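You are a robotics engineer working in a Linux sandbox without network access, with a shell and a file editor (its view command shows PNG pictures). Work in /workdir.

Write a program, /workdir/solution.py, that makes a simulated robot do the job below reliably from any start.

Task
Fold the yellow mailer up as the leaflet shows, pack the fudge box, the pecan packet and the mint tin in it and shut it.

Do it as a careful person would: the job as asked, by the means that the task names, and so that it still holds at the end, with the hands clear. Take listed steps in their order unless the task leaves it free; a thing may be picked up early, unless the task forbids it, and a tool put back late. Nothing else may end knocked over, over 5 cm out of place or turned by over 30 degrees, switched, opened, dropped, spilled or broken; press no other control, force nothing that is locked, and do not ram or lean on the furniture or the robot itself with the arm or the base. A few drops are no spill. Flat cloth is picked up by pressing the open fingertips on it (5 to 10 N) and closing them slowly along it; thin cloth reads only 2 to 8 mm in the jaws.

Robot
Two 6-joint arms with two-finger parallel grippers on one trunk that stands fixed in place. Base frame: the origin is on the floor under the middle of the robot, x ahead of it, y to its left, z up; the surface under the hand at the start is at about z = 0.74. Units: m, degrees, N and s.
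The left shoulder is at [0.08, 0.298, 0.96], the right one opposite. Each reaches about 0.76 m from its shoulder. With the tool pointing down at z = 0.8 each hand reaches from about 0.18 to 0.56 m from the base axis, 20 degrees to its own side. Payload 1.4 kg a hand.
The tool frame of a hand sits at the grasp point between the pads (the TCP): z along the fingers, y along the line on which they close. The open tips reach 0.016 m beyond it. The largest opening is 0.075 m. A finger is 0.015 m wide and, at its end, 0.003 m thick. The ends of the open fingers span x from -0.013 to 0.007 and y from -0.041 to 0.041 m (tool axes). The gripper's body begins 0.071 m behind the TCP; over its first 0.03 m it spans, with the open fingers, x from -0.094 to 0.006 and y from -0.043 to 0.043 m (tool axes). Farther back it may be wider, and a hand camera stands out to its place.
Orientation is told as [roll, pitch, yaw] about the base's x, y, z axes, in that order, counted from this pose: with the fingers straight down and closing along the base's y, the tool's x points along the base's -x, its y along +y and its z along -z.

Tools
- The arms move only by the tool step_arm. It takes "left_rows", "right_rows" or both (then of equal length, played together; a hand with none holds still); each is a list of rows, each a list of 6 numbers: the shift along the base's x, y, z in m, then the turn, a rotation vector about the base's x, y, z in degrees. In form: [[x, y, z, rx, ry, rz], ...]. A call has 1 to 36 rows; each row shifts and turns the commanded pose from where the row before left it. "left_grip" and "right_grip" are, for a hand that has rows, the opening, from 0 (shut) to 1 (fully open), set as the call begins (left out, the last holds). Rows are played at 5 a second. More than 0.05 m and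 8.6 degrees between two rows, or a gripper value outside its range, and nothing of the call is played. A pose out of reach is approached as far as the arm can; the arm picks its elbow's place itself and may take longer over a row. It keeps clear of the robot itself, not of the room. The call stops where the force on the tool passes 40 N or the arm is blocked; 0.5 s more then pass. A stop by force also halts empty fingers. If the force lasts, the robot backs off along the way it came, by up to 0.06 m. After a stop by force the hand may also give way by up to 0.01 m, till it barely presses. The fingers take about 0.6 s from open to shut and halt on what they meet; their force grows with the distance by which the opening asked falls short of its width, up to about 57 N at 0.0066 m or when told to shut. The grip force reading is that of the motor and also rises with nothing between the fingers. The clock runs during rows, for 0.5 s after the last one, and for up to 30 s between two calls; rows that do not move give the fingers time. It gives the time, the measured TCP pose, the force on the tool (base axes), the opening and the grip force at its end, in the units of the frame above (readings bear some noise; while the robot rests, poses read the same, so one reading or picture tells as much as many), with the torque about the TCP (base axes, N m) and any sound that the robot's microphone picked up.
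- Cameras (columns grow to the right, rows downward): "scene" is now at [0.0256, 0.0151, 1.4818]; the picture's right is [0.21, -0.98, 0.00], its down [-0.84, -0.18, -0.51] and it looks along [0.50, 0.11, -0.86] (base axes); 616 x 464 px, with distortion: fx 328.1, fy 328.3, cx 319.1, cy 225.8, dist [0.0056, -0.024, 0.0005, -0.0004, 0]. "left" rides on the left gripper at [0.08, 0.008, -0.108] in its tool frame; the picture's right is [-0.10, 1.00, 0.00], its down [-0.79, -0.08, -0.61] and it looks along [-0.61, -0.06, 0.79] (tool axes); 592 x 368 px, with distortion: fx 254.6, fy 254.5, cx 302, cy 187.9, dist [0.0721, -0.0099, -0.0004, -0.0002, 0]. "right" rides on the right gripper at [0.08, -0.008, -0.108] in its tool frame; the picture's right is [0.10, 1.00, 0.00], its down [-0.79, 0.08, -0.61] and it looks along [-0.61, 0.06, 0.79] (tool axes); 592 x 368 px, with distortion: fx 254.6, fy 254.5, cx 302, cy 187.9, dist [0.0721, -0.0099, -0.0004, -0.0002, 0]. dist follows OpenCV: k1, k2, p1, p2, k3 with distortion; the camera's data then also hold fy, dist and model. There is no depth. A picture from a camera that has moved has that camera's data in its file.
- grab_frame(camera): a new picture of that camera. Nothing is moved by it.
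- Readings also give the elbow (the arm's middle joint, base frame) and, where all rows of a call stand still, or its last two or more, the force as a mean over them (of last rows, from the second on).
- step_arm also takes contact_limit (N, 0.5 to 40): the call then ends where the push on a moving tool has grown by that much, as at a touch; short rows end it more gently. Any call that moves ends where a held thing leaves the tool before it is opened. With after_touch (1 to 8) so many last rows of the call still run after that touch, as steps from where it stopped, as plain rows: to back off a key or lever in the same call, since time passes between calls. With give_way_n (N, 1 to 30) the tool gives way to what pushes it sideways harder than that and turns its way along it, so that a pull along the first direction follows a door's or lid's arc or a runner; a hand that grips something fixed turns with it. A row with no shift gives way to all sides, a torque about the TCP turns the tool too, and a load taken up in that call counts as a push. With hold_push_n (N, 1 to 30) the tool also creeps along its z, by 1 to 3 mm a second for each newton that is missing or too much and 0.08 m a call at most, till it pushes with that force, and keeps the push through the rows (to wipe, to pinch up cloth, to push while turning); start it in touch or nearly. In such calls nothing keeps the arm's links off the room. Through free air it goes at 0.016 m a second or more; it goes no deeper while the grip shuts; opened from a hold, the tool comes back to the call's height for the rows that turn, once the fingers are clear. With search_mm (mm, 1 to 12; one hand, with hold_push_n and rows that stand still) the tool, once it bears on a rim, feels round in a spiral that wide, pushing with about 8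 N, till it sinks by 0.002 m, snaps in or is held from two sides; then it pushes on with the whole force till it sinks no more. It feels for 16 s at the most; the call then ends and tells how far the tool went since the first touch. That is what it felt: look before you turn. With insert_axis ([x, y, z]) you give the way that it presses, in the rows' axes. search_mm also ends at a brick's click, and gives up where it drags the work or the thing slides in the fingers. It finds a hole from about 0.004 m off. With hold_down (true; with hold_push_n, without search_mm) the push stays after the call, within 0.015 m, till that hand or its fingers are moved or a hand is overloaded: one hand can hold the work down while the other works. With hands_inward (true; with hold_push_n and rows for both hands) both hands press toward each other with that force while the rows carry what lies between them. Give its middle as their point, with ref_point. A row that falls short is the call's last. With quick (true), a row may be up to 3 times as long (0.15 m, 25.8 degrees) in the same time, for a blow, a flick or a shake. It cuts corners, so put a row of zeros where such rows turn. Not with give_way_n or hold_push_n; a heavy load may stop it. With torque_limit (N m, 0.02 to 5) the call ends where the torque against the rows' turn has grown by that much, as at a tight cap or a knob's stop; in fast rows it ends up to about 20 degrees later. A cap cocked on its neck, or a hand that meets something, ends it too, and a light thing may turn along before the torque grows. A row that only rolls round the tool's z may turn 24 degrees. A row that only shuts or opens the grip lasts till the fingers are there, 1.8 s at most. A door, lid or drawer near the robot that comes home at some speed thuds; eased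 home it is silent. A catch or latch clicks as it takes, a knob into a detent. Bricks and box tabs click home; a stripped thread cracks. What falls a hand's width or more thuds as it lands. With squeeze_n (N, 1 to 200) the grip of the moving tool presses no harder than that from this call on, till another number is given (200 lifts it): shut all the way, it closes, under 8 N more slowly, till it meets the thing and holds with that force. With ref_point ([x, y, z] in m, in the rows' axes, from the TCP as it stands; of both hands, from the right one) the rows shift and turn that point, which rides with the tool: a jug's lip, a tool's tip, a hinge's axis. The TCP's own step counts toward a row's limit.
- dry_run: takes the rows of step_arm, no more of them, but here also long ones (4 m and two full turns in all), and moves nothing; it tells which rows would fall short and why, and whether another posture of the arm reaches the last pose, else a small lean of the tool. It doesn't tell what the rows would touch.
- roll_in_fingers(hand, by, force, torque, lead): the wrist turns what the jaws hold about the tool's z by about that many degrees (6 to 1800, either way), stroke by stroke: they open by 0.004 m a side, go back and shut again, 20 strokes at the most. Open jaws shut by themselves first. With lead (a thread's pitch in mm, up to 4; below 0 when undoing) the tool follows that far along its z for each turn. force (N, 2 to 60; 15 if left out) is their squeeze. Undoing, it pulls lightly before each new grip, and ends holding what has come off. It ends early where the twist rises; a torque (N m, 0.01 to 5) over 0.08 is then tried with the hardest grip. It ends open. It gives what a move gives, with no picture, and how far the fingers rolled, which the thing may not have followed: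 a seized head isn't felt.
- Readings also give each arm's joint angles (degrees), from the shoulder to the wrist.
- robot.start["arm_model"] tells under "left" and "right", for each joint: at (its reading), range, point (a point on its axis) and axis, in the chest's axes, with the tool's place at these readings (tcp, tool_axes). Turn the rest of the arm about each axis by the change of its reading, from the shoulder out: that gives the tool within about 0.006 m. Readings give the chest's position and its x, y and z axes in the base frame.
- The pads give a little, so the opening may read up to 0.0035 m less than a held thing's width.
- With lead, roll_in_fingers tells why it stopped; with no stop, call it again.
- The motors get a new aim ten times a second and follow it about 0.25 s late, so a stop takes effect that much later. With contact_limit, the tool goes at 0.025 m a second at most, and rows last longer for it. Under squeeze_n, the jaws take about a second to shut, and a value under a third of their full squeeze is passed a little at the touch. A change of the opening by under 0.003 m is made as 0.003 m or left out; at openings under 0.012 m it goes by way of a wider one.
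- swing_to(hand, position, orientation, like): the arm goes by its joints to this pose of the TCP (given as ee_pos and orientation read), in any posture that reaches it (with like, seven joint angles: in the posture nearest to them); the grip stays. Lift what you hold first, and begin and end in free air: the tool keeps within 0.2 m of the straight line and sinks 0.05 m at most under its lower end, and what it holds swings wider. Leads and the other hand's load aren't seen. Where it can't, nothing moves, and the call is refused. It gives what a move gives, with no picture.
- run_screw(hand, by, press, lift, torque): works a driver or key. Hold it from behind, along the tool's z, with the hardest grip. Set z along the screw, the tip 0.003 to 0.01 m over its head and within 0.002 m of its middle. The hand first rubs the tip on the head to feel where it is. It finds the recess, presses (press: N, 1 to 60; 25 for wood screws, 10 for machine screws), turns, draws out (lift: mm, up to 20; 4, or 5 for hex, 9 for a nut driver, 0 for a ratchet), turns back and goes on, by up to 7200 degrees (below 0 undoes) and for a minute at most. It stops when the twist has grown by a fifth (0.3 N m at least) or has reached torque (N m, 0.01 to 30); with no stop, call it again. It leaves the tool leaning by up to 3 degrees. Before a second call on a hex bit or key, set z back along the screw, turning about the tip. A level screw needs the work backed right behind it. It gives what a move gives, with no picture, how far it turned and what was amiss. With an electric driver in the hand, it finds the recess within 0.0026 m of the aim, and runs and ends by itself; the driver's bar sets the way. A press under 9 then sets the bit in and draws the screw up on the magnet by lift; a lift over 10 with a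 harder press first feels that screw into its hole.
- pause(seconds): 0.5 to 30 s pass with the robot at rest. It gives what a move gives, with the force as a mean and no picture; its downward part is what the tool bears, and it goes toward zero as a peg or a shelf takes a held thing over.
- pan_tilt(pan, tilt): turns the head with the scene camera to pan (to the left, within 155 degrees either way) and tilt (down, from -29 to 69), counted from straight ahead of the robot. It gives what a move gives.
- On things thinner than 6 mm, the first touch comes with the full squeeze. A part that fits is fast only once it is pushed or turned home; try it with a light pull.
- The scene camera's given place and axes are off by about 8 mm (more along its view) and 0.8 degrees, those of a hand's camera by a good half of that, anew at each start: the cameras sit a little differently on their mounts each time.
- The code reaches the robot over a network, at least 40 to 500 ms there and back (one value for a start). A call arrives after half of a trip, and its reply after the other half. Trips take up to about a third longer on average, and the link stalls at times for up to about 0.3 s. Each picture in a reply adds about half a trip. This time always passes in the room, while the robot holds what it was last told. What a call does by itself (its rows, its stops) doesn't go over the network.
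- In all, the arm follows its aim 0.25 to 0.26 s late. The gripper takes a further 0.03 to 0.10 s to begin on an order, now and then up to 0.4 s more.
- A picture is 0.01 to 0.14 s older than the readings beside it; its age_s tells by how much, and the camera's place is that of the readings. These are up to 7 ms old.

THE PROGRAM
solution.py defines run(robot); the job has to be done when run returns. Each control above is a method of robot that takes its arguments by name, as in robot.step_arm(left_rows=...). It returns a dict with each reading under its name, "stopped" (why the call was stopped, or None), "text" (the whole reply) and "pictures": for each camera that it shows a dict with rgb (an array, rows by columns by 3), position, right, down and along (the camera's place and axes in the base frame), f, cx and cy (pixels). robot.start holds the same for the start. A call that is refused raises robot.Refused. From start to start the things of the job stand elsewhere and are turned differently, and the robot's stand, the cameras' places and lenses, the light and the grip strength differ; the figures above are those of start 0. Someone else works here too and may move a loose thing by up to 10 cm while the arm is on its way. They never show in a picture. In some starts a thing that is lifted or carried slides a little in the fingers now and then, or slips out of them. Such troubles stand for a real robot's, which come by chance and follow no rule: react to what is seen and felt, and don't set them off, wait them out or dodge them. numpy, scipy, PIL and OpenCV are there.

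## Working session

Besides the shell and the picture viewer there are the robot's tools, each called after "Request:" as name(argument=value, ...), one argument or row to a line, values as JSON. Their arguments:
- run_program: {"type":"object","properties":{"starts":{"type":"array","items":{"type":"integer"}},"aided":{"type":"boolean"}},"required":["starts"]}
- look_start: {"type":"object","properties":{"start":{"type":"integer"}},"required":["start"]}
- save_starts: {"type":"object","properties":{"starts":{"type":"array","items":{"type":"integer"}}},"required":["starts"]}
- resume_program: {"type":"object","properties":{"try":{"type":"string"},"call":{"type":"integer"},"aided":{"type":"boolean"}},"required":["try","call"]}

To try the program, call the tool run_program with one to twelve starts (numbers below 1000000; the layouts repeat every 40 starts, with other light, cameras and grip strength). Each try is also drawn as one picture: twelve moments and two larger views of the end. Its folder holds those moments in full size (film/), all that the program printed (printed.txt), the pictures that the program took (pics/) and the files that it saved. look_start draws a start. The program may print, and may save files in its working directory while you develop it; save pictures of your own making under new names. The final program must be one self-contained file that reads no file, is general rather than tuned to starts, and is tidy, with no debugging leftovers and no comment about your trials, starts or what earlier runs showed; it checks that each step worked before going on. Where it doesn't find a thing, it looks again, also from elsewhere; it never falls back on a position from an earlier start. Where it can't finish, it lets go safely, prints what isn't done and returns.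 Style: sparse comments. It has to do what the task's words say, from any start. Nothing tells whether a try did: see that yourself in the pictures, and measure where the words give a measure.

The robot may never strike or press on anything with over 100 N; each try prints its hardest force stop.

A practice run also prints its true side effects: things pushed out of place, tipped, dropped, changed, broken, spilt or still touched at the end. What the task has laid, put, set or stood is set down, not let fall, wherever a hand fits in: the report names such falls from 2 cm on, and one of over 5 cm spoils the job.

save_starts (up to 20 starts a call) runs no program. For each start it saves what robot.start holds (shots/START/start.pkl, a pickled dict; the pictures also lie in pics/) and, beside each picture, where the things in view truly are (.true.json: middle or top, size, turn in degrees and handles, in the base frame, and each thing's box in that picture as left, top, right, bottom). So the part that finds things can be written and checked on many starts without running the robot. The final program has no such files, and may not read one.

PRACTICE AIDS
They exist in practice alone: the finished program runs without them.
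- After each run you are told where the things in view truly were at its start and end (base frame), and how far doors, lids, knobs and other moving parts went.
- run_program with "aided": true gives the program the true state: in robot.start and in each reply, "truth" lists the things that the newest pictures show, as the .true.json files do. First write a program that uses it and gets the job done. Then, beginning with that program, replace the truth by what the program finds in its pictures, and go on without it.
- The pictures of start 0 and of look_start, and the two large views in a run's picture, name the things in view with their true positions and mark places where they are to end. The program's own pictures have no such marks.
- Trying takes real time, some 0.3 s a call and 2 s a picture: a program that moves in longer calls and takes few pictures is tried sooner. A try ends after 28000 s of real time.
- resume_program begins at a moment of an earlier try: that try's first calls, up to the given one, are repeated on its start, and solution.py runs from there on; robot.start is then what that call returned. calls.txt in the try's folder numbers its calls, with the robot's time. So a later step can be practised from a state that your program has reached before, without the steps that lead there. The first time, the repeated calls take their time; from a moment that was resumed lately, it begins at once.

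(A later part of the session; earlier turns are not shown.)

```bash
cd /workdir; cat steps.py; cat dbg.py; cat solution.py; cat fake.py
```

```text
from sight import *

END = {'back': 1, 'front': -1}
FACING = {'back': 0, 'front': 180}
WALL_WAY = (35, 0, 55), (32, 15, 52), (28, 30, 48), (22, 45, 36), (16, 60, 22), (11, 75, 10), (7, 90, 0), (2, 115, -3), (-3, 147, -10)


def laid(x, y, yaw):
    """The mailer's frame for a place on the table; at yaw 0 its lid points away from the robot."""
    return np.array([x, y, TABLE]), turn(Z, yaw - 90)


def within(frame, pose):
    return frame[0] + frame[1] @ pose[0], frame[1] @ pose[1]


def between(stages, steps):
    stages = np.array(stages, float)
    for a, b in zip(stages, stages[1:]):
        n = int(np.abs((b - a) / steps).max()) + 1
        yield from (a + (b - a) * k / n for k in range(1, n + 1))


class Flap:
    """A panel as something to take hold of: a point of its crease, the ways out from it and along it, and its length."""

    def __init__(self, panel, side, crease, out, along, length):
        self.panel, self.side, self.length = panel, side, MM * length
        self.crease, self.out, self.along = MM * np.r_[crease, 0], out, along
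        self.parent = PANELS[panel][0]

    def grip(self, bent, up=0, lean=28, camera=1):
        """The pinch on it in the mailer's frame, with itself and its parent folded by these angles."""
        R, t = fold({self.parent: up, self.panel: bent})[self.panel]
        tip = self.crease + (self.length - .019) * self.out + MM * (2 + lean / 6) * self.along
        return MM * t + R @ tip, hand_axes(R @ (self.out * cos(lean) + self.along * sin(lean)), -camera * R @ self.along)


EARS = {(side, wall): Flap(f'{side} {wall} ear', side, (90 * s, 82 * end), s * X, end * Y, 48.3) for side, s in SIGN.items() for wall, end in END.items()}
FRONTS = [Flap('front', side, (38 * s, -54), -Y, s * X, 65) for side, s in SIGN.items()]
HOLDS = {side: Flap('front', side, (56 * s, -54), -Y, s * X, 65) for side, s in SIGN.items()}
LINERS = {side: Flap(side + ' liner', side, (165.1 * s, -27), s * X, Y, 62.9) for side, s in SIGN.items()}


def span_pose(hinge, inward, camera, lean, roll, width, push=0):
    """Open jaws across a flat panel: one fingertip stays just behind its crease and bears the push."""
    T = turn(np.cross(Z, inward), roll)
    lever = T @ inward * (width / 2 + .0015)
    tip = hinge + .0015 * inward + (.0007 + .006 * sin(abs(lean))) * Z - lever
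    return tip, T @ hand_axes(Z * cos(lean) + camera * sin(lean), camera), np.r_[-push * Z, np.cross(lever, -push * Z)]


class Job(Sight):
    def point(self, side, x, y, z):
        """A point of the mailer's frame in mm, with x toward that side."""
        return self.t + MM * self.vector(side, x, y, z)

    def vector(self, side, x, y, z):
        return self.R @ [SIGN[side] * x, y, z]

    def axes(self, side, elevation, azimuth, camera=(0, -1, 0)):
        return hand_axes(self.vector(side, *slope(elevation, azimuth)), self.vector(side, *camera))

    def placed(self, pose):
        return within((self.t, self.R), pose)

    def lay(self, near=0):
        return np.array([*self.t[:2], near + wrap(self.yaw() + 90 - near)])

    def width(self, hand):
        return self.reply[hand + '_grip_width']

    def hover(self, hand, tip, R, width, shift):
        self.play({hand: self.swing(hand, tip, R, shift)}, **{hand + '_grip': width / .075})

    def lift(self, hand, *shifts):
        self.arm[hand].q = self.arm[hand].joints(self.reply)
        self.move(hand, (None, None, 0 * Z), *[(self.tip(hand) + shift,) for shift in shifts])

    def release(self, hand, width=.03, back=.05):
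        self.move(hand, (None, None, 0 * Z), hold=1)
        self.move(hand, (None,), grip=width / .075, hold=3)
        tip, R = self.arm[hand].place()
        self.move(hand, (tip - back * R[:, 2],))

    def span(self, hand, place, length, top=36):
        """Catches a flat panel's edge with one finger and rolls it up, so that it stays raised a little."""
        wide = min(.075, length + .016)
        behind, level = (wide - length) / 2, -np.degrees(.0035 / wide)
        place = place[0] + behind * place[1], *place[1:]
        tip, R, _ = span_pose(*place, level, wide)
        self.hover(hand, tip, R, wide, .08 * Z)
        self.move(hand, (tip + .011 * Z, R), step=.02, hold=1)
        self.move(hand, span_pose(*place, level, wide, 1), span_pose(*place, level, wide, 12), step=.004, hold=1)
        held = 0
        for _ in range(5):
            self.move(hand, span_pose(*place, level, length + behind, 12), step=.002, hold=6, grip=(length - .012) / .075, squeeze_n=8)
            width = self.width(hand)
            self.say('caught', hand)
            self.move(hand, *[span_pose(*place, a, width, 12) for a in np.linspace(0, top, 6)], step=.01)
            self.say('rolled', hand)
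            held += self.reply[hand + '_gripper_force'] > 2
            self.move(hand, span_pose(*place, top, wide, 12), grip=wide / .075, step=.01, hold=2)
            if held == 2:
                break
            self.move(hand, span_pose(*place, level, wide, 12), step=.01, hold=1)
        self.lift(hand, .012 * Z, .06 * Z - .03 * place[1])
        self.say('spanned', hand)

    def span_place(self, flap, camera, lean):
        return self.t + self.R @ flap.crease, -self.R @ flap.out, camera * self.R @ flap.along, lean

    def plan_span(self, flap):
        """The best margin, hand and place for spanning that panel."""
        plans = []
        for hand in HANDS:
            for camera in (-1, 1):
                for lean in (0, 8, -8, 16):
                    place = self.span_place(flap, camera, lean)
                    poses = [span_pose(*place, roll, flap.length - .012) for roll in (-3, 18, 36)]
                    poses.append((poses[-1][0] + .05 * Z, poses[-1][1]))
                    plans.append((min(self.arm[hand].margin(poses), 25) - abs(lean) / 4, hand, place))
        return max(plans, key=lambda plan: plan[0])

    def first_bend(self, flap):
        """The angle at which a panel is pinched: the hand has to clear the table."""
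        return max(self.angles[flap.panel], 22 if self.angles.get(flap.parent, 0) > 25 else 55)

    def take(self, hand, flap, lean=28, camera=1):
        """Raises a panel if need be, brings one finger under it and pinches it."""
        up = self.angles.get(flap.parent, 0)
        if up < 25 and self.angles[flap.panel] < 12:
            _, spanner, place = self.plan_span(flap)
            self.away(OTHER[spanner])
            self.span(spanner, place, flap.length)
            if spanner != hand:
                self.away(spanner)
            self.locate()
        raised = self.angles[flap.panel]
        tip, R = self.placed(flap.grip(self.first_bend(flap), up, lean, camera))
        if up > 25 or raised > 36:
            return self.pinch(hand, tip, R, .045)
        out = self.R @ flap.out
        edge = self.t + self.R @ flap.crease + flap.length * (out * cos(raised) + Z * sin(raised))
        middle = edge - .019 * (out * cos(55) + Z * sin(55)) + .0225 * (Z * cos(55) - out * sin(55))
        start = tip + out * ((middle - tip) @ out) + Z * (max(middle[2], TABLE + .015) - tip[2])
        way = out + Z * max(0, raised - 20) / 23
        self.hover(hand, start, R, .045, .03 * way + .04 * Z)
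        self.move(hand, (start + .03 * way, R), (start,), step=.008, hold=1)
        self.say('scooped', hand)
        self.move(hand, (tip,), grip=0, squeeze_n=200, step=.003, hold=4)
        self.say('pinched', hand)
        return self.width(hand) > .001

    def pinch(self, hand, tip, R, width=.04):
        self.hover(hand, tip, R, width, .02 * Z - .04 * R[:, 2])
        self.move(hand, (tip - .04 * R[:, 2], R), (tip,), step=.01, hold=1)
        self.move(hand, (None,), grip=0, squeeze_n=200, hold=4)
        self.say('pinched', hand)
        return self.width(hand) > .001

    def carry(self, hand, grip, stages, push=0):
        """Leads the pinched mailer through stages: x, y, yaw and the angles that the grip takes."""
        steps = [.02, .02, 6, 6, 6][:len(stages[0])]
        self.move(hand, *[(*within(laid(*s[:3]), grip(*s[3:])), -push * Z) for s in between(stages, steps)], hold=1)
        self.t, self.R = laid(*stages[-1][:3])

    def outline(self):
        frames = fold(self.angles)
        return MM * np.concatenate([frames[name][1] + panel[3] @ frames[name][0].T for name, panel in PANELS.items()])

    def lane(self, yaw, x, outline):
        """The place nearest to x at which the mailer, so turned, is clear of the robot and the leaflet."""
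        reach = outline @ laid(0, 0, yaw)[1][0]
        return min(max(x, .12 - reach.min()), self.leaflet - .015 - reach.max())

    def plan_carry(self, hand, grip, goal):
        """How much of the way to the goal would be left and its cost, and the stages that this hand can lead it through."""
        here, outline, arm, plans = self.lay(), self.outline(), self.arm[hand], []
        try:
            first = arm.posture(*self.placed(grip))
        except OutOfReach:
            return (np.inf, 0), []
        for swing in (goal[2] - here[2]) % 360 - np.array([0, 360]):
            for x, y in ((.38, 0), (.34, 0), (.36, .05), (.36, -.05)):
                yaws = np.linspace(here[2], here[2] + swing, int(abs(swing) / 15) + 2)
                stages = [here, *[(self.lane(yaw, x, outline), y, yaw) for yaw in yaws], (*goal[:2], yaws[-1])]
                q, least, done = first, 20, [here]
                for stage in between(stages, (.04, .04, 15)):
                    q, error = arm.real.solve(*within(laid(*stage), grip), q)
                    room = arm.room(q) if error < 5e-4 else 0
                    if room < 7:
                        break
                    least = min(least, room)
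                    done.append(stage)
                left = abs(wrap(done[-1][2] - goal[2])) + 400 * np.linalg.norm(done[-1][:2] - goal[:2])
                plans.append(((round(left / 5), abs(swing) / 20 + 40 * abs(y) - least), done))
        return min(plans, key=lambda plan: plan[0])

    def wall_start(self, hand, wall):
        yaw = FACING[wall] - SIGN[hand] * WALL_WAY[0][0]
        return np.array([self.lane(yaw, .42 if wall == 'front' else .39, self.outline()), .06 * SIGN[hand], yaw])

    def ears(self, wall):
        """The ear by which each hand may raise this wall; its other ear has to stay flat."""
        sides = [side for side in HANDS if self.angles[f'{OTHER[side]} {wall} ear'] < 8]
        return {side if wall == 'back' else OTHER[side]: EARS[side, wall] for side in sides}

    def flap_room(self, hand, flap, lean=28, camera=1, bends=()):
        up = self.angles.get(flap.parent, 0)
        poses = [self.placed(flap.grip(bent, up, lean, camera)) for bent in (self.first_bend(flap), *bends)]
        room = self.arm[hand].margin([(poses[0][0] - .04 * poses[0][1][:, 2] + .02 * Z, poses[0][1]), *poses])
        if room < 3 or up > 25 or self.angles[flap.panel] > 12:
            return room
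        on_table = (self.t + self.R @ (flap.crease + (flap.length + .012) * flap.out))[0] > self.leaflet - .43
        return min(room, self.plan_span(flap)[0] + 2) if on_table else -1

    def wall_way(self, hand, wall):
        start, goal, s, now = self.lay(FACING[wall]), self.wall_start(hand, wall), SIGN[hand], self.angles[wall]
        way = [(np.interp(up, [30, 90], [goal[0], .42]), s * np.interp(up, [0, 90], [.06, .04]), FACING[wall] - s * yaw, up, bent) for yaw, up, bent in WALL_WAY]
        return [(*start, now, self.first_bend(self.ears(wall)[hand])), *[stage for stage in way if stage[3] > now - 5]]

    def ready_hand(self, wall):
        """The hand that can raise this wall from where the mailer lies."""
        for hand, ear in self.ears(wall).items():
            way = self.wall_way(hand, wall)
            poses = [within(laid(*s[:3]), ear.grip(s[4], s[3])) for s in between(way, (.04, .04, 15, 15, 15))]
            if abs(way[0][2] - way[1][2]) < 40 and self.flap_room(hand, ear) > 6 and self.arm[hand].margin(poses) > 4:
                return hand

    def lead(self, wall):
        """Takes the mailer by a flap toward a place from which this wall is raised."""
        plans = []
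        flaps = [*FRONTS, *self.ears('back').values(), *self.ears('front').values()] if self.angles['front'] < 25 else FRONTS
        for flap in flaps:
            goals = [self.wall_start(hand, wall) for hand, ear in self.ears(wall).items() if flap.parent != wall or flap is ear]
            cost = 6 * (flap.panel == 'front') + 8 * (self.angles[flap.panel] < 12)
            for hand in HANDS:
                for lean in (0, -18, 18):
                    for camera in (1, -1):
                        if self.flap_room(hand, flap, lean, camera, (70, 85)) > 5:
                            for goal in goals:
                                (left, effort), stages = self.plan_carry(hand, flap.grip(85, 0, lean, camera), goal)
                                plans.append(((left, effort + cost), stages, hand, flap, lean, camera))
        if not plans:
            raise Trouble('no flap of the mailer is within reach')
        score, stages, hand, flap, lean, camera = min(plans, key=lambda plan: plan[0])
        self.note('lead', score, np.round(stages[-1], 2), hand, flap.panel, lean, camera)
        self.take(hand, flap, lean, camera)
        self.carry(hand, lambda bent: flap.grip(bent, 0, lean, camera), [(*stages[0], self.first_bend(flap)), *[(*stage, 85) for stage in stages]])
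        self.angles[flap.panel] = max(self.angles[flap.panel], 42)
        self.let_go(hand)

    def let_go(self, hand):
        self.say('let go', hand)
        self.release(hand, .04)
        self.away(hand)
        self.locate()

    def raise_wall(self, wall):
        """By one of its ears, bends a wall well over and brings it back; the hand keeps hold."""
        for _ in range(5):
            hand = self.ready_hand(wall)
            if hand:
                break
            self.lead(wall)
        else:
            raise Trouble('the mailer could not be turned')
        ear, s = self.ears(wall)[hand], SIGN[hand]
        self.take(hand, ear)
        stages = self.wall_way(hand, wall)
        grip = lambda up, bent: ear.grip(bent, up)
        self.carry(hand, grip, stages, 2)
        self.say('top', hand)
        self.carry(hand, grip, [*stages[:-4:-1], (.40, -.06 * s, 180 - 15 * s, 82, 0) if wall == 'front' else (.40, 0, 0, 75, 0)], 0)
        self.angles.update({wall: 80 if wall == 'front' else 75, ear.panel: 5})
        self.say('back', hand)
        return hand

    def sweep(self, hand, wall):
        """Pushes an ear in with the fingertips, as far as its crease goes."""
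        s, end, up = SIGN[hand], END[wall], self.angles[wall]

        def pose(bent, gap=0):
            R, t = fold({wall: up, f'{hand} {wall} ear': bent})[f'{hand} {wall} ear']
            tip = MM * (t + R @ [s * 124, end * 70, -4 - gap])
            return self.t + self.R @ tip, self.axes(hand, 55, end * np.interp(bent, [0, 140], [10, -20]), (-1, -.6, .8))
        tip, R = pose(0, 16)
        self.hover(hand, tip, R, 0, self.vector(hand, .045, 0, .07))
        self.move(hand, (tip + self.vector(hand, .045, 0, .005), R), (tip,), step=.015)
        self.say('behind', hand)
        self.move(hand, *map(pose, range(0, 91, 10)), step=.01)
        self.say('90', hand)
        self.move(hand, *map(pose, range(100, 151, 10)), step=.01, hold=1)
        self.say('swept', hand)
        self.move(hand, pose(120, 6), (self.point(hand, 125, end * 18, 30),), (self.point(hand, 160, end * 18, 90),), step=.02)
        self.say('out', hand)

    def hold_front(self, hand, goal=(.40, 0, 0)):
        """Takes the front wall, brings the mailer to its place and holds it down with that wall upright."""
        flap = HOLDS[hand]
        self.take(hand, flap, 28, -1)
        self.carry(hand, lambda bent: flap.grip(bent, 0, 28, -1), [(*self.lay(), self.first_bend(flap)), (*self.lay(), 88), (*goal, 88)])
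        self.press(hand, 6)
        self.locate()
        self.say('held', hand)

    def press(self, hand, force):
        self.move(hand, (None, None, -force * Z), hold=1)

    def side_pose(self, hand, x, z, elevation=90, lean=18):
        """A pose whose jaws close across the hand's own side of the mailer."""
        back = cos(lean) * slope(elevation, 0) - sin(lean) * Y
        return self.point(hand, x, -25, z), hand_axes(self.vector(hand, *back), self.vector(hand, 0, -1, 0))

    def side_way(self, hand, *stages, **options):
        self.move(hand, *[self.side_pose(hand, *stage) for stage in stages], **{'step': .012, **options})

    def stand(self, hand):
        """Stands a side up between the open jaws and pinches it together with the front ear."""
        self.hover(hand, *self.side_pose(hand, 225, 23, 42), .045, .06 * Z)
        self.side_way(hand, (225, 23, 42), (197, 23, 42))
        self.say('under', hand)
        self.side_way(hand, (179, 41, 45), (147, 61, 52, 22), (116, 67, 68, 30), (94, 63, 85, 38), (92, 51, 90, 38), step=.015)
        self.say('stood', hand)
        self.move(hand, (None,), grip=0, squeeze_n=200, hold=4)
        self.say('pinched', hand)

    def right_back(self, hand):
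        ear = EARS[hand, 'back']
        up, bent = self.angles['back'], self.angles[ear.panel]
        self.hover(hand, *self.placed(ear.grip(bent, up, 42)), .04, .06 * Z)
        self.move(hand, self.placed(ear.grip(bent, up, 42)), step=.012)
        self.move(hand, (None,), grip=0, squeeze_n=14, hold=5)
        self.say('pinched', hand)
        self.move(hand, *[self.placed(ear.grip(80, a, 42)) for a in np.linspace(up, 90, 6)], (None, None, self.vector(hand, 0, -1.5, -2)), step=.008, hold=1)
        self.say('upright', hand)

    def roll(self, hand):
        """Gets under a side's raised edge, stands the side up and rolls its liner over."""
        self.hover(hand, *self.side_pose(hand, 240, 6, 42), 0, .06 * Z)
        self.side_way(hand, (240, 6, 42), (216, 6, 42), step=.01)
        self.say('under', hand)
        self.side_way(hand, (199, 24, 43), (180, 46, 46), (160, 66, 50), (134, 80, 60), (108, 87, 72), (90, 88, 85), step=.015)
        self.say('stood', hand)
        self.side_way(hand, (94, 83), grip=.048 / .075, squeeze_n=200, hold=1)
        self.say('open', hand)
        self.side_way(hand, (85, 66), step=.008)
        self.say('level', hand)
        self.side_way(hand, (83, 46), step=.008)
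        self.say('down', hand)

    def lock(self, hand):
        for width, x, z in ((32, 85, 36), (18, 89, 31), (0, 90, 28)):
            self.side_way(hand, (x, z), grip=width / 75, step=.004, hold=2)
            self.say(f'w{width}', hand)
import sys,pickle,glob,os
from core import *
from dev import tsum
np.set_printoptions(precision=4,suppress=True,linewidth=200)
def readlog(d):
    f=open(sorted(glob.glob(f'/workdir/runs/{d}*/log.pkl'))[0],'rb'); o=[]
    while True:
        try: o.append(pickle.load(f))
        except EOFError: return o
class Dbg:
    def dinit(s,resume=None):
        s.n=0; s.log=open('log.pkl','wb'); s.fake=type(s.robot).__name__=='Fake'
        if resume:
            L=readlog(resume[0]); last=[e for e in L if e['n']<=resume[1]][-1]
            pickle.dump(last,s.log)
            s.__dict__.update(last['d']); s.n=resume[1]
            for a in s.arm.values(): a.force=np.r_[a.force,0,0,0][:6]
            if s.fake:
                for h in HANDS: s.robot.c[h]=list(s.arm[h].command); s.robot.q[h]=s.arm[h].q
    def dump(s,name='state',a=None):
        d={k:v for k,v in s.__dict__.items() if k not in('robot','log','n','fake')}; d['reply']={k:v for k,v in s.reply.items() if k!='pictures'}
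        pickle.dump(dict(n=s.n,name=name,args=a,d=d),s.log); s.log.flush()
    def call(s,name,**a):
        T={t['name']:t for t in s.reply.get('truth',[])}
        if name!='grab_frame' and s.n: s.dump() if False else None
        r=super().call(name,**a); s.n+=1
        s.dump(name,a)
        if name=='grab_frame' and not s.fake:
            p=r['pictures'][a['camera']]; pickle.dump(p,open(f"p{s.n:03d}_{a['camera']}.pkl",'wb'))
        ex=' '.join(l for l in r['text'].split('\n') if not l.startswith(('time','left_','right_','chest','head','left joints','right joints')))
        if ex.strip() and name!='grab_frame': print(f'  <{s.n}>',ex[:200])
        return r
    def say(s,tag,*hs):
        o=f'[{s.n}] {tag} '
        for h in hs:
            t=s.tip(h); e=s.arm[h].place()[0]-t; F=np.array(s.reply[h+'_force'])
            if hasattr(s,'R'): t,e,F=s.R.T@(t-s.t),s.R.T@e,s.R.T@F
            o+=f'{h[0]}{np.round(t*1e3).astype(int)} e{np.round(e*1e3).astype(int)} F{np.round(F).astype(int)} w{s.reply[h+"_grip_width"]*1e3:.1f}/{s.reply[h+"_gripper_force"]:.0f} '.replace('  ',' ').replace('  ',' ').replace('[ ','[')
        print(o,'|',tsum(s.reply)); s.dump()
    def truthpose(s):
        for t in s.reply.get('truth',[]):
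            if t['name']=='yellow mailer': return np.array([*t['centre'][:2],.74]),turn(Z,t['yaw'])
    def setgauge(s):
        if s.truthpose(): t,R=s.truthpose(); G=s.R@R.T; s.gauge=(s.t-G@t,G)
    def truthframe(s):
        if s.truthpose() and not s.fake: t,R=s.truthpose(); s.t,s.R=s.gauge[0]+s.gauge[1]@t,s.gauge[1]@R
    def note(s,*a): print(*[np.round(np.array(x,float),2) if isinstance(x,(tuple,np.ndarray)) else x for x in a])
    def locate(s):
        s.call('grab_frame',camera='scene'); s.truthframe(); s.truthangles()
    def truthangles(s):
        if not hasattr(s,'angles'): s.angles={n:0. for n in NAMES.values()}
        if not s.fake:
            for t in s.reply.get('truth',[]):
                if t['name'][14:] in NAMES: s.angles[NAMES[t['name'][14:]]]=t['now']
NAMES={'front wall':'front','back wall':'back','lid':'lid','tuck flap':'flap'}
for h in HANDS: NAMES.update({f'{h} front ear':f'{h} front ear',f'{h} back ear':f'{h} back ear',f'{h} outer wall':f'{h} wall',f'{h} wall top':f'{h} rim',f'{h} inner wall':f'{h} liner',f'{h} lid wing':f'{h} wing'})
import sys; sys.path.insert(0,'/workdir')
from dbg import *
from steps import *
class B(Dbg,Job):
    pass
def run(robot):
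    b=B(robot); b.dinit(('047',163)); k='left'; h='right'
    b.stand(h); b.press(h,8)
    b.release(k,.04); b.locate(); b.say('',h)
    b.right_back(k)
    b.move(h,(None,None,b.vector(h,-4,0,-11)),hold=2); b.say('brake',h)
    b.release(k,.04); b.locate(); b.say('',h)
    b.roll(k); b.lock(k); b.locate(); b.look(k)
    b.move(k,(None,),grip=.5,hold=4); b.say('opened',k)
    b.move(k,b.side_pose(k,90,120)); b.locate(); b.say('up',k); b.look(k)
import pickle,numpy as np
from dev import *
class Fake:
    fake=True
    class Refused(Exception): pass
    def __init__(s,start=0):
        s.start=pickle.load(open(f'/workdir/shots/{start}/start.pkl','rb')); s.last=dict(s.start)
        s.K={h:Kin(s.start,h) for h in H}; s.q={h:s.K[h].q0.copy() for h in H}
        s.c={h:list(s.K[h].fk(s.q[h])) for h in H}; s.t=0
    def rep(s):
        r=dict(s.last); r['stopped']=None; r['text']=''; r['time']=s.t
        for h in H:
            p,R=s.K[h].fk(s.q[h]); r[h+'_ee_pos']=list(p); r[h+'_orientation']=list(R2ori(R))
            a=np.zeros(7); a[J]=np.degrees(s.q[h]); r[h+'_joint angles']=list(a)
        s.last=r; return r
    def step_arm(s,**k):
        for h in H:
            if h+'_grip' in k: s.last[h+'_grip_width']=.075*k[h+'_grip']; s.last[h+'_gripper_force']=5
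            for row in k.get(h+'_rows',[]):
                s.c[h]=[s.c[h][0]+row[:3],Rot.from_rotvec(row[3:],degrees=True).as_matrix()@s.c[h][1]]
                s.q[h]=s.K[h].ik(*s.c[h],s.q[h])[0]
        s.t+=.5+.2*max(len(k.get(h+'_rows',[])) for h in H)
        return s.rep()
    def grab_frame(s,camera): return dict(pictures={camera:s.start['pictures'][camera]},text='')
    def pause(s,seconds): s.t+=seconds; return s.rep()
if __name__=='__main__':
    import runpy,os,sys
    os.chdir('/workdir/tmp'); f=Fake(int(sys.argv[1]) if len(sys.argv)>1 else 0); runpy.run_path('/workdir/solution.py')['run'](f); print('ok t',f.t)
```

```bash
cd /workdir; cat see.py sight.py; cat dev.py | head -60; cat geo.py; cat mont.py
```

```text
from core import *
from scipy.ndimage import map_coordinates

TABLE = .74
MM = .001
HALF = 1.35
FINGER = (0, .01, .002), (.05, .052, .02), (.075, .105, .035), (.095, .105, .04)


def mirrored(half):
    return half + [(-x, y) for x, y in half[::-1]]


def make_panels():
    """Each panel's parent, a point and the direction of its crease, and its outline, in mm on the flat blank."""
    panels = {
        'base': (None, (0, 0), X, mirrored([(93.4, -54), (93.4, 54)])),
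        'front': ('base', (0, -54), -X, mirrored([(4, -108.6), (9, -112.5), (11, -119), (90, -119), (90, -54)])),
        'back': ('base', (0, 54), X, mirrored([(90, 54), (90, 119)])),
        'lid': ('back', (0, 119), X, mirrored([(82, 119), (82, 223.7)])),
        'flap': ('lid', (0, 223.7), X, mirrored([(77, 223.7), (77, 264), (74.6, 273), (68, 279.4), (59, 281.8)]))}
    ear = [(90, 57), (136, 57), (138.3, 60), (138.3, 104), (116, 117), (90, 117.5)]
    wing = [(82, 121), (95, 124), (110, 134), (125, 150), (137.7, 168), (137.7, 199), (82, 216.5)]
    for side, s in SIGN.items():
        for name, parent, outline in (
                ('front ear', 'front', [(x, -y) for x, y in ear]), ('back ear', 'back', ear), ('wing', 'lid', wing),
                ('wall', 'base', [(93.4, -55.4), (158.3, -55.4), (158.3, 55.4), (93.4, 55.4)]),
                ('rim', side + ' wall', [(158.3, -50.8), (165.1, -50.8), (165.1, 50.8), (158.3, 50.8)]),
                ('liner', side + ' rim', [(165.1, -50.8), (228, -49.5), (228, 49.5), (165.1, 50.8)])):
            panels[f'{side} {name}'] = parent, (s * outline[0][0], 0), -s * Y, [(s * x, y) for x, y in outline]
    for name, (parent, point, axis, outline) in panels.items():
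        order = 1 if cv2.contourArea(np.float32(outline), True) > 0 else -1
        panels[name] = parent, np.r_[point, 0.], axis, np.c_[outline[::order], np.zeros(len(outline))]
    return panels


PANELS = make_panels()


def fold(angles):
    """Each panel's axes and origin in the mailer's frame."""
    frames = {'base': (np.eye(3), HALF * Z)}
    for name, (parent, point, axis, _) in PANELS.items():
        if parent:
            (R, t), bend = frames[parent], turn(axis, angles.get(name, 0))
            frames[name] = R @ bend, t + R @ (point - bend @ point)
    return frames


def border(outline, step=4):
    """Points along an outline, with the outward directions."""
    points, normals = [], []
    for a, b in zip(outline, np.roll(outline, -1, 0)):
        n = max(1, int(np.linalg.norm(b - a) / step))
        points += [a + (b - a) * (k + .5) / n for k in range(n)]
        normals += [np.cross(unit(b - a), Z)] * n
    return np.array(points), np.array(normals)


BORDERS = {name: border(panel[3]) for name, panel in PANELS.items()}


def least_squares(residuals, x, rounds=3):
    for _ in range(rounds):
        r = residuals(x)
        J = np.array([residuals(x + 1e-5 * e) - r for e in np.eye(len(x))]).T / 1e-5
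        w = (1 + r ** 2 / 4) ** -.5
        x = x - np.linalg.lstsq(J * w[:, None], r * w, rcond=None)[0]
    return x


class View:
    """A picture with its camera."""

    def __init__(self, picture):
        self.rgb = picture['rgb']
        self.p = np.array(picture['position'], float)
        self.R = Rotation.from_matrix(np.array([picture[k] for k in ('right', 'down', 'along')]).T).as_matrix()
        self.told = self.p, self.R
        self.K = np.array([[picture['f'], 0, picture['cx']], [0, picture.get('fy', picture['f']), picture['cy']], [0, 0, 1.]])
        self.dist = np.array(picture.get('dist', [0] * 5), float)
        r, g, b = np.moveaxis(self.rgb.astype(np.float32), 2, 0)
        self.yellow = np.minimum(r, 1.4 * g) - b
        self.share = self.yellow / (np.maximum(r, g) + 12)
        self.hidden = np.zeros(r.shape, np.uint8)

    def project(self, points):
        c = (points - self.p) @ self.R
        x, y = np.moveaxis(c[..., :2] / np.maximum(c[..., 2:], .001), -1, 0)
        k1, k2, p1, p2, k3 = self.dist
        r = np.minimum(x * x + y * y, 3)
        gain = 1 + r * (k1 + r * (k2 + r * k3))
        bent = np.stack([x * gain + 2 * p1 * x * y + p2 * (r + 2 * x * x), y * gain + 2 * p2 * x * y + p1 * (r + 2 * y * y)], -1)
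        return np.clip(bent * np.diag(self.K)[:2] + self.K[:2, 2], -3000, 3000)

    def on_plane(self, pixels, z):
        flat = cv2.undistortPoints(np.array(pixels, float).reshape(-1, 1, 2), self.K, self.dist).reshape(-1, 2)
        rays = np.c_[flat, np.ones(len(flat))] @ self.R.T
        return self.p + rays * (z - self.p[2]) / rays[:, 2:]

    def sample(self, image, pixels, outside=0):
        return map_coordinates(image, [pixels[..., 1], pixels[..., 0]], order=1, cval=outside, output=np.float32)

    def clear(self, pixels):
        return self.sample(self.hidden, pixels, 1) == 0

    def hide_hand(self, tip, R, width, margin=8):
        mask = np.zeros_like(self.hidden)
        parts = [[(x, y, -up) for up in (.078, .11) for x in (-.105, .006) for y in (-.055, .055)]]
        for s in (-1, 1):
            parts.append([point for up, back, thick in FINGER for point in ((.005, s * width / 2, -up), (.005, s * (width / 2 + thick), -up), (-back, s * width / 2, -up))])
        for part in parts:
            cv2.fillConvexPoly(mask, cv2.convexHull(np.int32(self.project(tip + np.array(part) @ R.T))), 1)
        self.hidden |= cv2.dilate(mask, np.ones((2 * margin + 1,) * 2))

    def apex(self, near):
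        """Where a fingertip ends in front of the card, close to that pixel."""
        u, v = np.meshgrid(near[0] + np.arange(-30, 30, .25), near[1] + np.arange(-26, 26, .25))
        yellow = self.sample(self.yellow, np.stack([u, v], -1))
        card = self.sample(self.share, np.stack([u, v], -1)) > .45
        if card.mean() < .5:
            return None
        level = cv2.blur(yellow * card, (41, 41)) / (cv2.blur(np.float32(card), (41, 41)) + 1e-6)
        labels = cv2.connectedComponents(np.uint8(yellow <= np.maximum(.55 * level, 15)))[1]
        finger = labels == np.bincount(labels[-1][labels[-1] > 0], minlength=2)[1:].argmax() + 1
        if not finger.any():
            return None
        top = v[finger].min()
        end, stem = finger & (v < top + 1.5), finger & (abs(v - top - 6) < .5)
        if top < v.min() + 2 or not stem.any() or np.ptp(u[stem]) > 14 or abs(u[stem].mean() - u[end].mean()) > 4:
            return None
        return np.array([u[end].mean(), top])


def flat_shape(yaw, cell=4, size=300):
    image = np.zeros((2 * size // cell + 1,) * 2, np.float32)
    for panel in PANELS.values():
        cv2.fillPoly(image, [np.int32((panel[3] @ turn(Z, yaw).T + size)[:, :2] / cell * 16)], 1, shift=4)
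    return image


def find_blank(view, middle, reach, yaws, cell=4):
    """The place and turn at which the flat blank covers the yellow best, and the share of it that is seen yellow."""
    span = MM * cell * np.arange(-((reach + 300) // cell), (reach + 300) // cell + 1)
    x, y = np.meshgrid(middle[0] + span, middle[1] + span)
    pixels = view.project(np.stack([x, y, np.full(x.shape, TABLE + .0027)], -1))
    evidence = np.float32(np.where(view.sample(view.share, pixels) > .42, 1, -.4) * view.clear(pixels))
    best = -np.inf,
    for yaw in yaws:
        shape = flat_shape(yaw, cell)
        _, score, _, (i, j) = cv2.minMaxLoc(cv2.matchTemplate(evidence, shape, cv2.TM_CCORR))
        best = max(best, (score / shape.sum(), x[0, i + 300 // cell], y[j + 300 // cell, 0], yaw))
    return np.array([best[1], best[2], TABLE]), best[3], best[0]


def flat_outline():
    shape = flat_shape(0, 1)
    points, normals = map(np.concatenate, zip(*BORDERS.values()))
    outside = [shape[tuple(np.int32(np.round(points + d * normals + 300))[:, 1::-1].T)] == 0 for d in (2, 4, 6)]
    free = np.all(outside, 0)
    return points[free] + 2 * HALF * Z, normals[free]


OUTLINE = flat_outline()


def match_outline(view, points, normals, reach):
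    """For points of the card's outline: the nearby edge of the yellow, its direction, and which were found."""
    pixels = view.project(points)
    along = view.project(points + MM * np.cross(Z, normals)) - pixels
    scale = np.linalg.norm(along, axis=1) + 1e-9
    across = along[:, ::-1] * [1, -1] / scale[:, None]
    across *= np.sign(((view.project(points + MM * normals) - pixels) * across).sum(1))[:, None]
    steps = np.arange(-reach - 3, reach + 3.1, .5)
    line = pixels[:, None] + across[:, None] * steps[:, None]
    yellow, share = view.sample(view.yellow, line), view.sample(view.share, line)
    rows = np.arange(len(points))[:, None]
    window = (yellow[:, 4:-8] - yellow[:, 8:-4]).argmax(1)[:, None] + np.arange(1, 12)
    slope = yellow[rows, window]
    offset = steps[window[:, 0]] + .5 * np.clip((slope - slope[:, -1:]) / (slope[:, :1] - slope[:, -1:] + .001), 0, 1).sum(1) - .25
    found = (share[rows, window][:, 0] > .45) & (share[rows, window][:, -1] < .3) & view.clear(line[rows, window]).all(1) & view.clear(pixels)
    return pixels + across * offset[:, None], across * np.sqrt(np.minimum(scale, 1))[:, None], found


def place_camera(view, t, R):
    """Moves the camera to where it sees the flat blank as pictured; tells how much of the outline fits."""
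    points, normals = t + MM * OUTLINE[0] @ R.T, OUTLINE[1] @ R.T
    p, axes, x = view.p, view.R, np.zeros(6)

    def residuals(x):
        view.p, view.R = p + .02 * x[:3], rotation(.05 * x[3:]) @ axes
        return np.r_[((view.project(points[found]) - edge[found]) * across[found]).sum(1) / max(.5, reach / 4), x]
    for reach in (20, 20, 12, 8, 4, 3):
        edge, across, found = match_outline(view, points, normals, reach)
        x = least_squares(residuals, x)
        misfit = residuals(x)[:-6]
    return int((abs(misfit) < 2.5).sum())
from see import *


def hand_axes(back, camera):
    """Tool axes from the direction fingertip to wrist and the side on which the camera is to be."""
    z = -unit(back)
    x = unit(camera - z * (z @ camera))
    return np.array([x, np.cross(z, x), z]).T


def slope(elevation, azimuth):
    return np.array([cos(elevation) * cos(azimuth), cos(elevation) * sin(azimuth), sin(elevation)])


class Sight(Body):
    """Keeps the mailer's frame (t, R), and fits the arms and cameras to pictures of the flat blank."""

    def __init__(self, robot):
        super().__init__(robot)
        self.start = {key: robot.start[key] for key in ('arm_model', 'chest axes', 'chest position')}
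        self.error = {h: np.zeros(18) for h in HANDS}
        self.shots, self.layings, self.scene_error = [], [], (np.zeros(3), np.eye(3))

    def mount(self, hand, error):
        """A hand camera's place and axes, seen from the fingertips."""
        s = -SIGN[hand]
        along = unit([-.609, -.06 * s, .791])
        right = unit(np.cross([-.787, -.078 * s, -.612], along))
        return [.08, .0078 * s, -.1083] - TIP + error[12:15], rotation(error[15:]) @ np.array([right, np.cross(along, right), along]).T

    def look(self, camera):
        view = View(self.call('grab_frame', camera=camera)['pictures'][camera])
        if camera == 'scene':
            view.p, view.R = view.p + self.scene_error[0], self.scene_error[1] @ view.R
            return view
        arm = self.arm[camera]
        place, axes = self.mount(camera, np.zeros(18))
        view.q = arm.read.solve(view.p - view.R @ axes.T @ place, view.R @ axes.T, arm.joints(self.reply), .1)[0]
        view.tip, view.tool = arm.place(view.q)
        place, axes = self.mount(camera, self.error[camera])
        view.p, view.R = view.tip + view.tool @ place, view.tool @ axes
        return view

    def away(self, *hands):
        self.play({h: self.swing(h, np.array([.25, -SIGN[h] * .45, 1.]), turn(Y, -20) @ DOWN) for h in hands or HANDS})

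    def vantage(self, hand, target, back, camera, distance):
        """A pose from which the hand's camera sees the target past the fingertips."""
        R = hand_axes(back, camera)
        tip = target - distance * R @ unit([-.082, 0, .124])
        return tip, R

    def shoot(self, hand):
        view, width = self.look(hand), self.reply[hand + '_grip_width']
        corners = [np.array([.0065, s * (width / 2 + .001), 0]) for s in ((-1, 1) if width > .01 else (0,))]
        tips = [(corner, view.apex(view.project(view.tip + view.tool @ corner))) for corner in corners]
        view.hide_hand(view.tip, view.tool, width)
        t, yaw, _ = find_blank(view, self.t, 48, self.yaw() + np.arange(-8, 9, 2))
        R = turn(Z, yaw)
        if place_camera(view, t, R) < 80:
            return False
        self.shots.append(dict(hand=hand, q=view.q, laying=len(self.layings) - 1, p=R.T @ (view.p - t), R=R.T @ view.R,
                               lens=(view.K, view.dist), tips=[tip for tip in tips if tip[1] is not None]))
        self.adjust()
        return True

    def yaw(self):
        return np.degrees(np.arctan2(self.R[1, 0], self.R[0, 0]))

    def adjust(self):
        spread = np.r_[[.035] * 6, [.003] * 3, [.009] * 3, [.007] * 3, [.008] * 3]
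        lens = View.__new__(View)

        def unpack(x):
            errors = dict(zip(HANDS, x[:36].reshape(2, 18) * spread))
            return errors, [(t + [.02 * a, .02 * b, 0], turn(Z, yaw + 3 * c)) for (t, yaw), (a, b, c) in zip(self.layings, x[36:].reshape(-1, 3))]

        def residuals(x):
            errors, layings = unpack(x)
            chains, parts = {h: Chain(self.start, h, errors[h][:12]) for h in HANDS}, [x / 1.5]
            for shot in self.shots:
                tip, tool = chains[shot['hand']].forward(shot['q'])[:2]
                t, R = layings[shot['laying']]
                (lens.p, lens.R), (lens.K, lens.dist) = self.mount(shot['hand'], errors[shot['hand']]), shot['lens']
                seen = R @ shot['R'] @ lens.R.T
                parts += [(t + R @ shot['p'] - seen @ lens.p - tip) / .002, rotvec(seen @ tool.T) / .008]
                parts += [(lens.project(corner) - pixel) / .7 for corner, pixel in shot['tips']]
            return np.concatenate(parts)
        self.error, layings = unpack(least_squares(residuals, np.zeros(36 + 3 * len(self.layings)), 5))
        self.t, self.R = layings[-1]
        for h in HANDS:
            self.arm[h].real = Chain(self.start, h, self.error[h][:12])

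    def survey(self, poses):
        """Finds the flat blank from above, then fits both arms and all cameras to it."""
        self.away()
        scene = self.look('scene')
        self.t, yaw, share = find_blank(scene, (.42, 0), 320, range(0, 360, 4))
        if share < .7:
            raise Trouble('the flat mailer is not in sight')
        self.R = turn(Z, yaw)
        self.layings.append((self.t, yaw))
        for hand in HANDS:
            s = -SIGN[hand]
            for elevation, azimuth, camera, distance in poses:
                for pull in (0, .04, .08, .12):
                    target = self.t + self.R @ [0, .02, 0] + pull * unit((self.arm[hand].real.points[0] - self.t) * [1, 1, 0])
                    try:
                        self.play({hand: self.swing(hand, *self.vantage(hand, target, slope(elevation, s * azimuth), slope(0, s * camera), distance))}, 3, **{hand + '_grip': 1})
                    except OutOfReach:
                        continue
                    self.shoot(hand)
                    break
            self.away(hand)
        place_camera(scene, self.t, self.R)
        self.scene_error = scene.p - scene.told[0], scene.R @ scene.told[1].T
import numpy as np, time, json, pickle, os
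from scipy.spatial.transform import Rotation as Rot
np.set_printoptions(precision=4,suppress=True,linewidth=200)
R0=np.diag([-1.,1,-1])
H=('left','right')
def ori2R(o): return Rot.from_euler('xyz',o,degrees=True).as_matrix()@R0
def R2ori(R): return Rot.from_matrix(R@R0).as_euler('xyz',degrees=True)
def rv(R): return Rot.from_matrix(R).as_rotvec(degrees=True)
def rot(axis,deg): return Rot.from_rotvec(np.array(axis,float)/np.linalg.norm(axis)*np.radians(deg)).as_matrix()
X,Y,Z=np.eye(3)
TIP=np.array([-0.002,0,0.016])
SH={'front wall':'F','back wall':'B','left front ear':'lfe','right front ear':'rfe','left back ear':'lbe','right back ear':'rbe','left outer wall':'lo','left wall top':'lt','left inner wall':'li','right outer wall':'ro','right wall top':'rt','right inner wall':'ri','lid':'L','left lid wing':'lw','right lid wing':'rw','tuck flap':'T'}
def tsum(r):
    s=''
    T={t['name']:t for t in r.get('truth',[])}
    m=T.get('yellow mailer')
    if m: s+=f"M{m['centre']} y{m['yaw']:.0f} t{m['tilt']} "
    for n,k in SH.items():
        t=T.get('yellow mailer '+n)
        if t and abs(t['now'])>=1: s+=f"{k}={t['now']:.0f} "
    return s
from kin import *
def readlog(d):
    import glob
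    f=open(glob.glob(f'/workdir/runs/{d}*/log.pkl')[0],'rb'); o=[]
    while True:
        try: o.append(pickle.load(f))
        except EOFError: return o
class Bot:
    def __init__(s,robot,resume=None):
        s.r=robot; s.last=robot.start; s.n=0
        s.cmd={h:s.pose(h) for h in H}
        s.log=open('log.pkl','wb')
        if resume:
            for e in readlog(resume[0]):
                if e['n']<=resume[1]: s.cmd=e['cmd']; s.K=e['K']; s.n=e['n']; s.last=e['r']; pickle.dump(e,s.log)
            s.n=resume[1]
        else: s.K={h:Kin(robot.start,h) for h in H}; s.rec(None)
    def rec(s,args):
        pickle.dump(dict(n=s.n,cmd=s.cmd,K=s.K,args=args,r={k:v for k,v in s.last.items() if k!='pictures'}),s.log); s.log.flush()
    def q(s,h): return np.radians(np.array(s.last[h+'_joint angles'])[J])
    def pose(s,h): return [np.array(s.last[h+'_ee_pos']),ori2R(s.last[h+'_orientation'])]
    def tip(s,h,t=TIP):
        p,R=s.pose(h); return p+R@t
    def ctip(s,h,t=TIP):
        p,R=s.cmd[h]; return p+R@t
    def show(s,tag,hs=H):
        r=s.last
        o=f"[{s.n}] {tag} "
        for h in hs:
            o+=f"{h[0]}tip{np.round(s.tip(h)*1000,1)} d{np.round((s.ctip(h)-s.tip(h))*1000,1)} F{r[h+'_force']} "
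        ex=[l for l in r['text'].split('\n') if not l.startswith(('time','left_','right_','chest','head','left joints','right joints'))]
        print(o,'|',tsum(r),'|',' '.join(ex)[:130])
    def path(s,tag='',step=.03,rstep=7,**kw):
        # kw[h]=list of (tip,R) waypoints
        hs=[h for h in H if h in kw]
        W={h:kw.pop(h) for h in hs}
        for h in hs:
            if isinstance(W[h],tuple): W[h]=[W[h]]
        rows={h:[] for h in hs}
import numpy as np, pickle, cv2
from kin import *
from model import PAN, frames
TIP=np.array([-0.002,0,0.016])
def sdf(P,tip,R,w=0):
    t=(P-tip)@R+TIP; x,y,u=t[...,0],np.abs(t[...,1]),.016-t[...,2]
    xs=-np.interp(u,[0,.055,.072],[.010,.055,.105]); th=np.interp(u,[0,.03,.05,.075,.095],[.002,.0095,.018,.035,.04])
    m=np.maximum
    f=m(m(m(x-.004,(xs-x)*.78),m((y-w/2-th)*.93,w/2-y)),m(-u,u-.095))
    b=m(m(m(x-.006,-.1-x),y-.048),m(.085-u,u-.125))
    c=m(np.hypot(x+.044,y)-.035,m(.11-u,u-.24))
    cam=np.sqrt((x-.083)**2+y**2+(u-.128)**2)-.022
    st=m(np.hypot(y,u-.128)-.006,m(-x,x-.083))
    return np.minimum.reduce([f,b,c,cam,st])
def cloud(w=0):
    g=np.stack(np.meshgrid(np.arange(-.11,.11,.004),np.arange(-.084,.085,.004),np.arange(-.228,.017,.004),indexing='ij'),-1).reshape(-1,3)
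    d=sdf(g,TIP,np.eye(3),w); return g[(d<=0.0005)&(d>-.004)]-TIP
_C={}
def pts(tip,R,w=0):
    if w not in _C: _C[w]=cloud(w)
    return tip+_C[w]@R.T
def _grid(poly):
    lo,hi=poly.min(0),poly.max(0); o=[]
    for x in np.arange(lo[0]+.001,hi[0],.004):
        for y in np.arange(lo[1]+.001,hi[1],.004):
            if cv2.pointPolygonTest((poly*1e3).astype(np.float32),(x*1e3,y*1e3),False)>=0: o.append((x,y,0))
    for a,b in zip(poly,np.roll(poly,-1,0)):
        n=int(np.linalg.norm(b-a)/.002)+1; o+=[(*(a+(b-a)*k/n),0) for k in range(n)]
    return np.array(o)
G={n:_grid(p['poly']) for n,p in PAN.items()}
def clear(ang,tip,R,w=0,names=None):
    F=frames(ang,t=np.array([0,0,.00135])); return {n:sdf(G[n]@F[n][0].T+F[n][1],tip,R,w).min()*1e3-1.35 for n in names or PAN}
def hand(el,az,c=(0,-1,0),s=1):
    e,a=np.radians([el,az]); m=np.array([s,1,1]); z=-np.array([np.cos(e)*np.cos(a),np.cos(e)*np.sin(a),np.sin(e)])*m
    x=np.array(c,float)*m; x-=z*(x@z); x/=np.linalg.norm(x); return np.array([x,np.cross(z,x),z]).T
st=pickle.load(open('/workdir/shots/0/start.pkl','rb')); KK={1:Kin(st,'right'),-1:Kin(st,'left')}
RM=np.array([[0,1,0],[-1,0,0],[0,0,1.]])
def reach(tip,R,s=1,M=(.38,0,.74)):
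    K=KK[s]; Rb=RM@R; p=RM@tip+M-Rb@TIP; best=None
    for q0 in (np.radians([0,40,80,40,90,0]),np.radians([-s*10,40,60,40,90+s*40,0]),np.radians([-s*10,40,60,40,90-s*40,0])):
        q,e=K.ik(p,Rb,q0)
        if e<1e-4: return np.degrees(np.minimum(q-K.lim[:,0],K.lim[:,1]-q).min()),np.degrees(q).round()
    return -99,None
import sys,glob
from PIL import Image,ImageDraw
# usage: mont.py out cols scale files...
out,cols,sc=sys.argv[1],int(sys.argv[2]),float(sys.argv[3])
fs=sys.argv[4:]
ims=[]
for f in fs:
    m=Image.open(f).convert('RGB')
    if f.endswith('left.png') or f.endswith('right.png'): m=m.rotate(180)
    m=m.resize((int(m.width*sc),int(m.height*sc)),Image.LANCZOS)
    ImageDraw.Draw(m).text((3,3),f.split('/')[-1],fill=(0,255,0)); ims.append(m)
w=max(m.width for m in ims);h=max(m.height for m in ims)
W=Image.new('RGB',(w*cols,h*((len(ims)+cols-1)//cols)))
for i,m in enumerate(ims): W.paste(m,((i%cols)*w,(i//cols)*h))
W.save(out)
```

```bash
cd /workdir; cat runs/055*/printed.txt; ls runs/055*/ runs/055*/film runs/055*/pics
```

```text
[165] under r[198 -28 22] e[-1 3 1] F[1 1 0] w44.5/0  | M[0.393, -0.007, 0.741] y-91 t0 F=87 B=55 lfe=79 rfe=76 lbe=73 rbe=76 lt=-1 li=14 ri=16 
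[166] stood r[100 -23 51] e[-8 -2 0] F[3 -2 2] w44.5/1  | M[0.393, -0.005, 0.741] y-91 t0 F=87 B=56 lfe=79 rfe=86 lbe=73 rbe=76 lt=-1 li=14 ro=67 rt=3 ri=21 
[167] pinched r[92 -19 57] e[0 -6 -6] F[2 -3 5] w5.1/57  | M[0.395, -0.005, 0.742] y-91 t0 F=86 B=56 lfe=79 rfe=90 lbe=73 rbe=90 lt=-1 li=14 ro=90 ri=2 
[172]  r[95 -22 57] e[-1 -5 -6] F[2 -3 13] w5.1/57  | M[0.395, -0.005, 0.741] y-91 t0 F=86 B=56 lfe=79 rfe=90 lbe=73 rbe=90 lt=-1 li=14 ro=90 lw=1 rw=1 
[175] pinched l[-100 49 46] e[2 3 2] F[-1 0 2] w2.7/14  | M[0.395, -0.005, 0.741] y-91 t0 F=86 B=56 lfe=79 rfe=90 lbe=73 rbe=90 lt=-1 li=14 ro=90 lw=1 rw=1 
[176] upright l[-96 21 36] e[1 4 3] F[1 3 1] w2.7/14  | M[0.393, -0.003, 0.741] y-89 t0 F=86 B=89 lfe=79 rfe=90 lbe=78 rbe=90 lt=-1 li=14 ro=90 lw=1 rw=1 
[177] brake r[91 -23 56] e[3 -4 -5] F[6 -3 16] w5.1/57  | M[0.393, -0.003, 0.741] y-89 t0 F=86 B=89 lfe=79 rfe=90 lbe=78 rbe=90 lt=-1 li=14 ro=90 lw=1 rw=1 
[181]  r[92 -24 56] e[3 -4 -5] F[7 -2 18] w5.1/57  | M[0.394, -0.003, 0.741] y-90 t0 F=86 B=89 lfe=79 rfe=90 lbe=73 rbe=90 lt=-1 li=14 ro=90 lw=1 rw=1 
[183] under l[-216 -31 5] e[0 6 1] F[-2 1 0] w0.0/44  | M[0.394, -0.002, 0.741] y-90 t0 F=86 B=89 lfe=79 rfe=90 lbe=73 rbe=90 lt=2 li=17 ro=90 rw=1 
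[184] stood l[-90 -23 90] e[0 -2 -2] F[-1 -2 3] w0.0/44  | M[0.394, -0.002, 0.741] y-90 t0 F=86 B=79 lfe=90 rfe=90 lbe=90 rbe=90 lo=90 lt=5 li=22 ro=90 rw=1 
[185] open l[-108 -26 87] e[14 1 -4] F[-5 -1 5] w48.0/0  | M[0.394, -0.002, 0.741] y-90 t0 F=86 B=79 lfe=91 rfe=90 lbe=91 rbe=90 lo=90 lt=20 li=33 ro=90 rw=1 
[186] level l[-101 -26 77] e[16 1 -11] F[-5 -2 9] w48.0/0  | M[0.394, -0.002, 0.741] y-90 t0 F=86 B=79 lfe=91 rfe=90 lbe=91 rbe=90 lo=90 lt=52 li=42 ro=90 rw=1 
[187] down l[-81 -21 52] e[-2 -4 -6] F[1 0 3] w48.4/0  | M[0.394, -0.002, 0.741] y-90 t0 F=86 B=79 lfe=89 rfe=90 lbe=92 rbe=90 lo=89 lt=73 li=56 ro=90 rw=1 
[188] w32 l[-82 -20 40] e[-3 -5 -4] F[0 1 3] w30.0/1  | M[0.394, -0.002, 0.741] y-90 t0 F=86 B=79 lfe=89 rfe=90 lbe=90 rbe=90 lo=89 lt=69 li=80 ro=90 rw=1 
[189] w18 l[-88 -20 38] e[-1 -5 -7] F[0 0 5] w17.5/3  | M[0.395, -0.002, 0.741] y-90 t0 F=86 B=80 lfe=90 rfe=90 lbe=91 rbe=90 lo=90 lt=66 li=101 ro=90 rw=1 
[190] w0 l[-91 -21 37] e[1 -4 -9] F[-2 -2 12] w8.6/54  | M[0.395, -0.002, 0.741] y-90 t0 F=86 B=80 lfe=90 rfe=90 lbe=90 rbe=90 lo=90 lt=67 li=113 ro=90 
[193] opened l[-87 -23 30] e[-2 -3 -2] F[0 0 1] w37.4/1  | M[0.395, -0.002, 0.741] y-90 t0 F=86 lfe=89 rfe=90 lbe=89 rbe=90 lo=89 lt=60 li=98 ro=90 ri=1 
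[195] up l[-86 -26 120] e[-3 1 0] F[0 0 -1] w37.4/0  | M[0.395, -0.001, 0.741] y-90 t0 F=86 lfe=83 rfe=90 rbe=90 lo=50 lt=37 li=59 ro=90 ri=1 
runs/055_start0/:
calls.txt
film
film.png
log.pkl
p172_scene.pkl
p181_scene.pkl
p191_scene.pkl
p192_left.pkl
p195_scene.pkl
p196_left.pkl
pics
printed.txt
solution.py

runs/055_start0/film:
00_302s.png
01_320s.png
02_338s.png
03_338s.png
04_357s.png
05_373s.png
06_389s.png
07_407s.png
08_424s.png
09_424s.png
10_428s.png
11_429s.png

runs/055_start0/pics:
205_scene.json
205_scene.png
214_scene.json
214_scene.png
223_scene.json
223_scene.png
233_scene.json
233_scene.png
234_left.json
234_left.png
237_scene.json
237_scene.png
238_left.json
238_left.png
```

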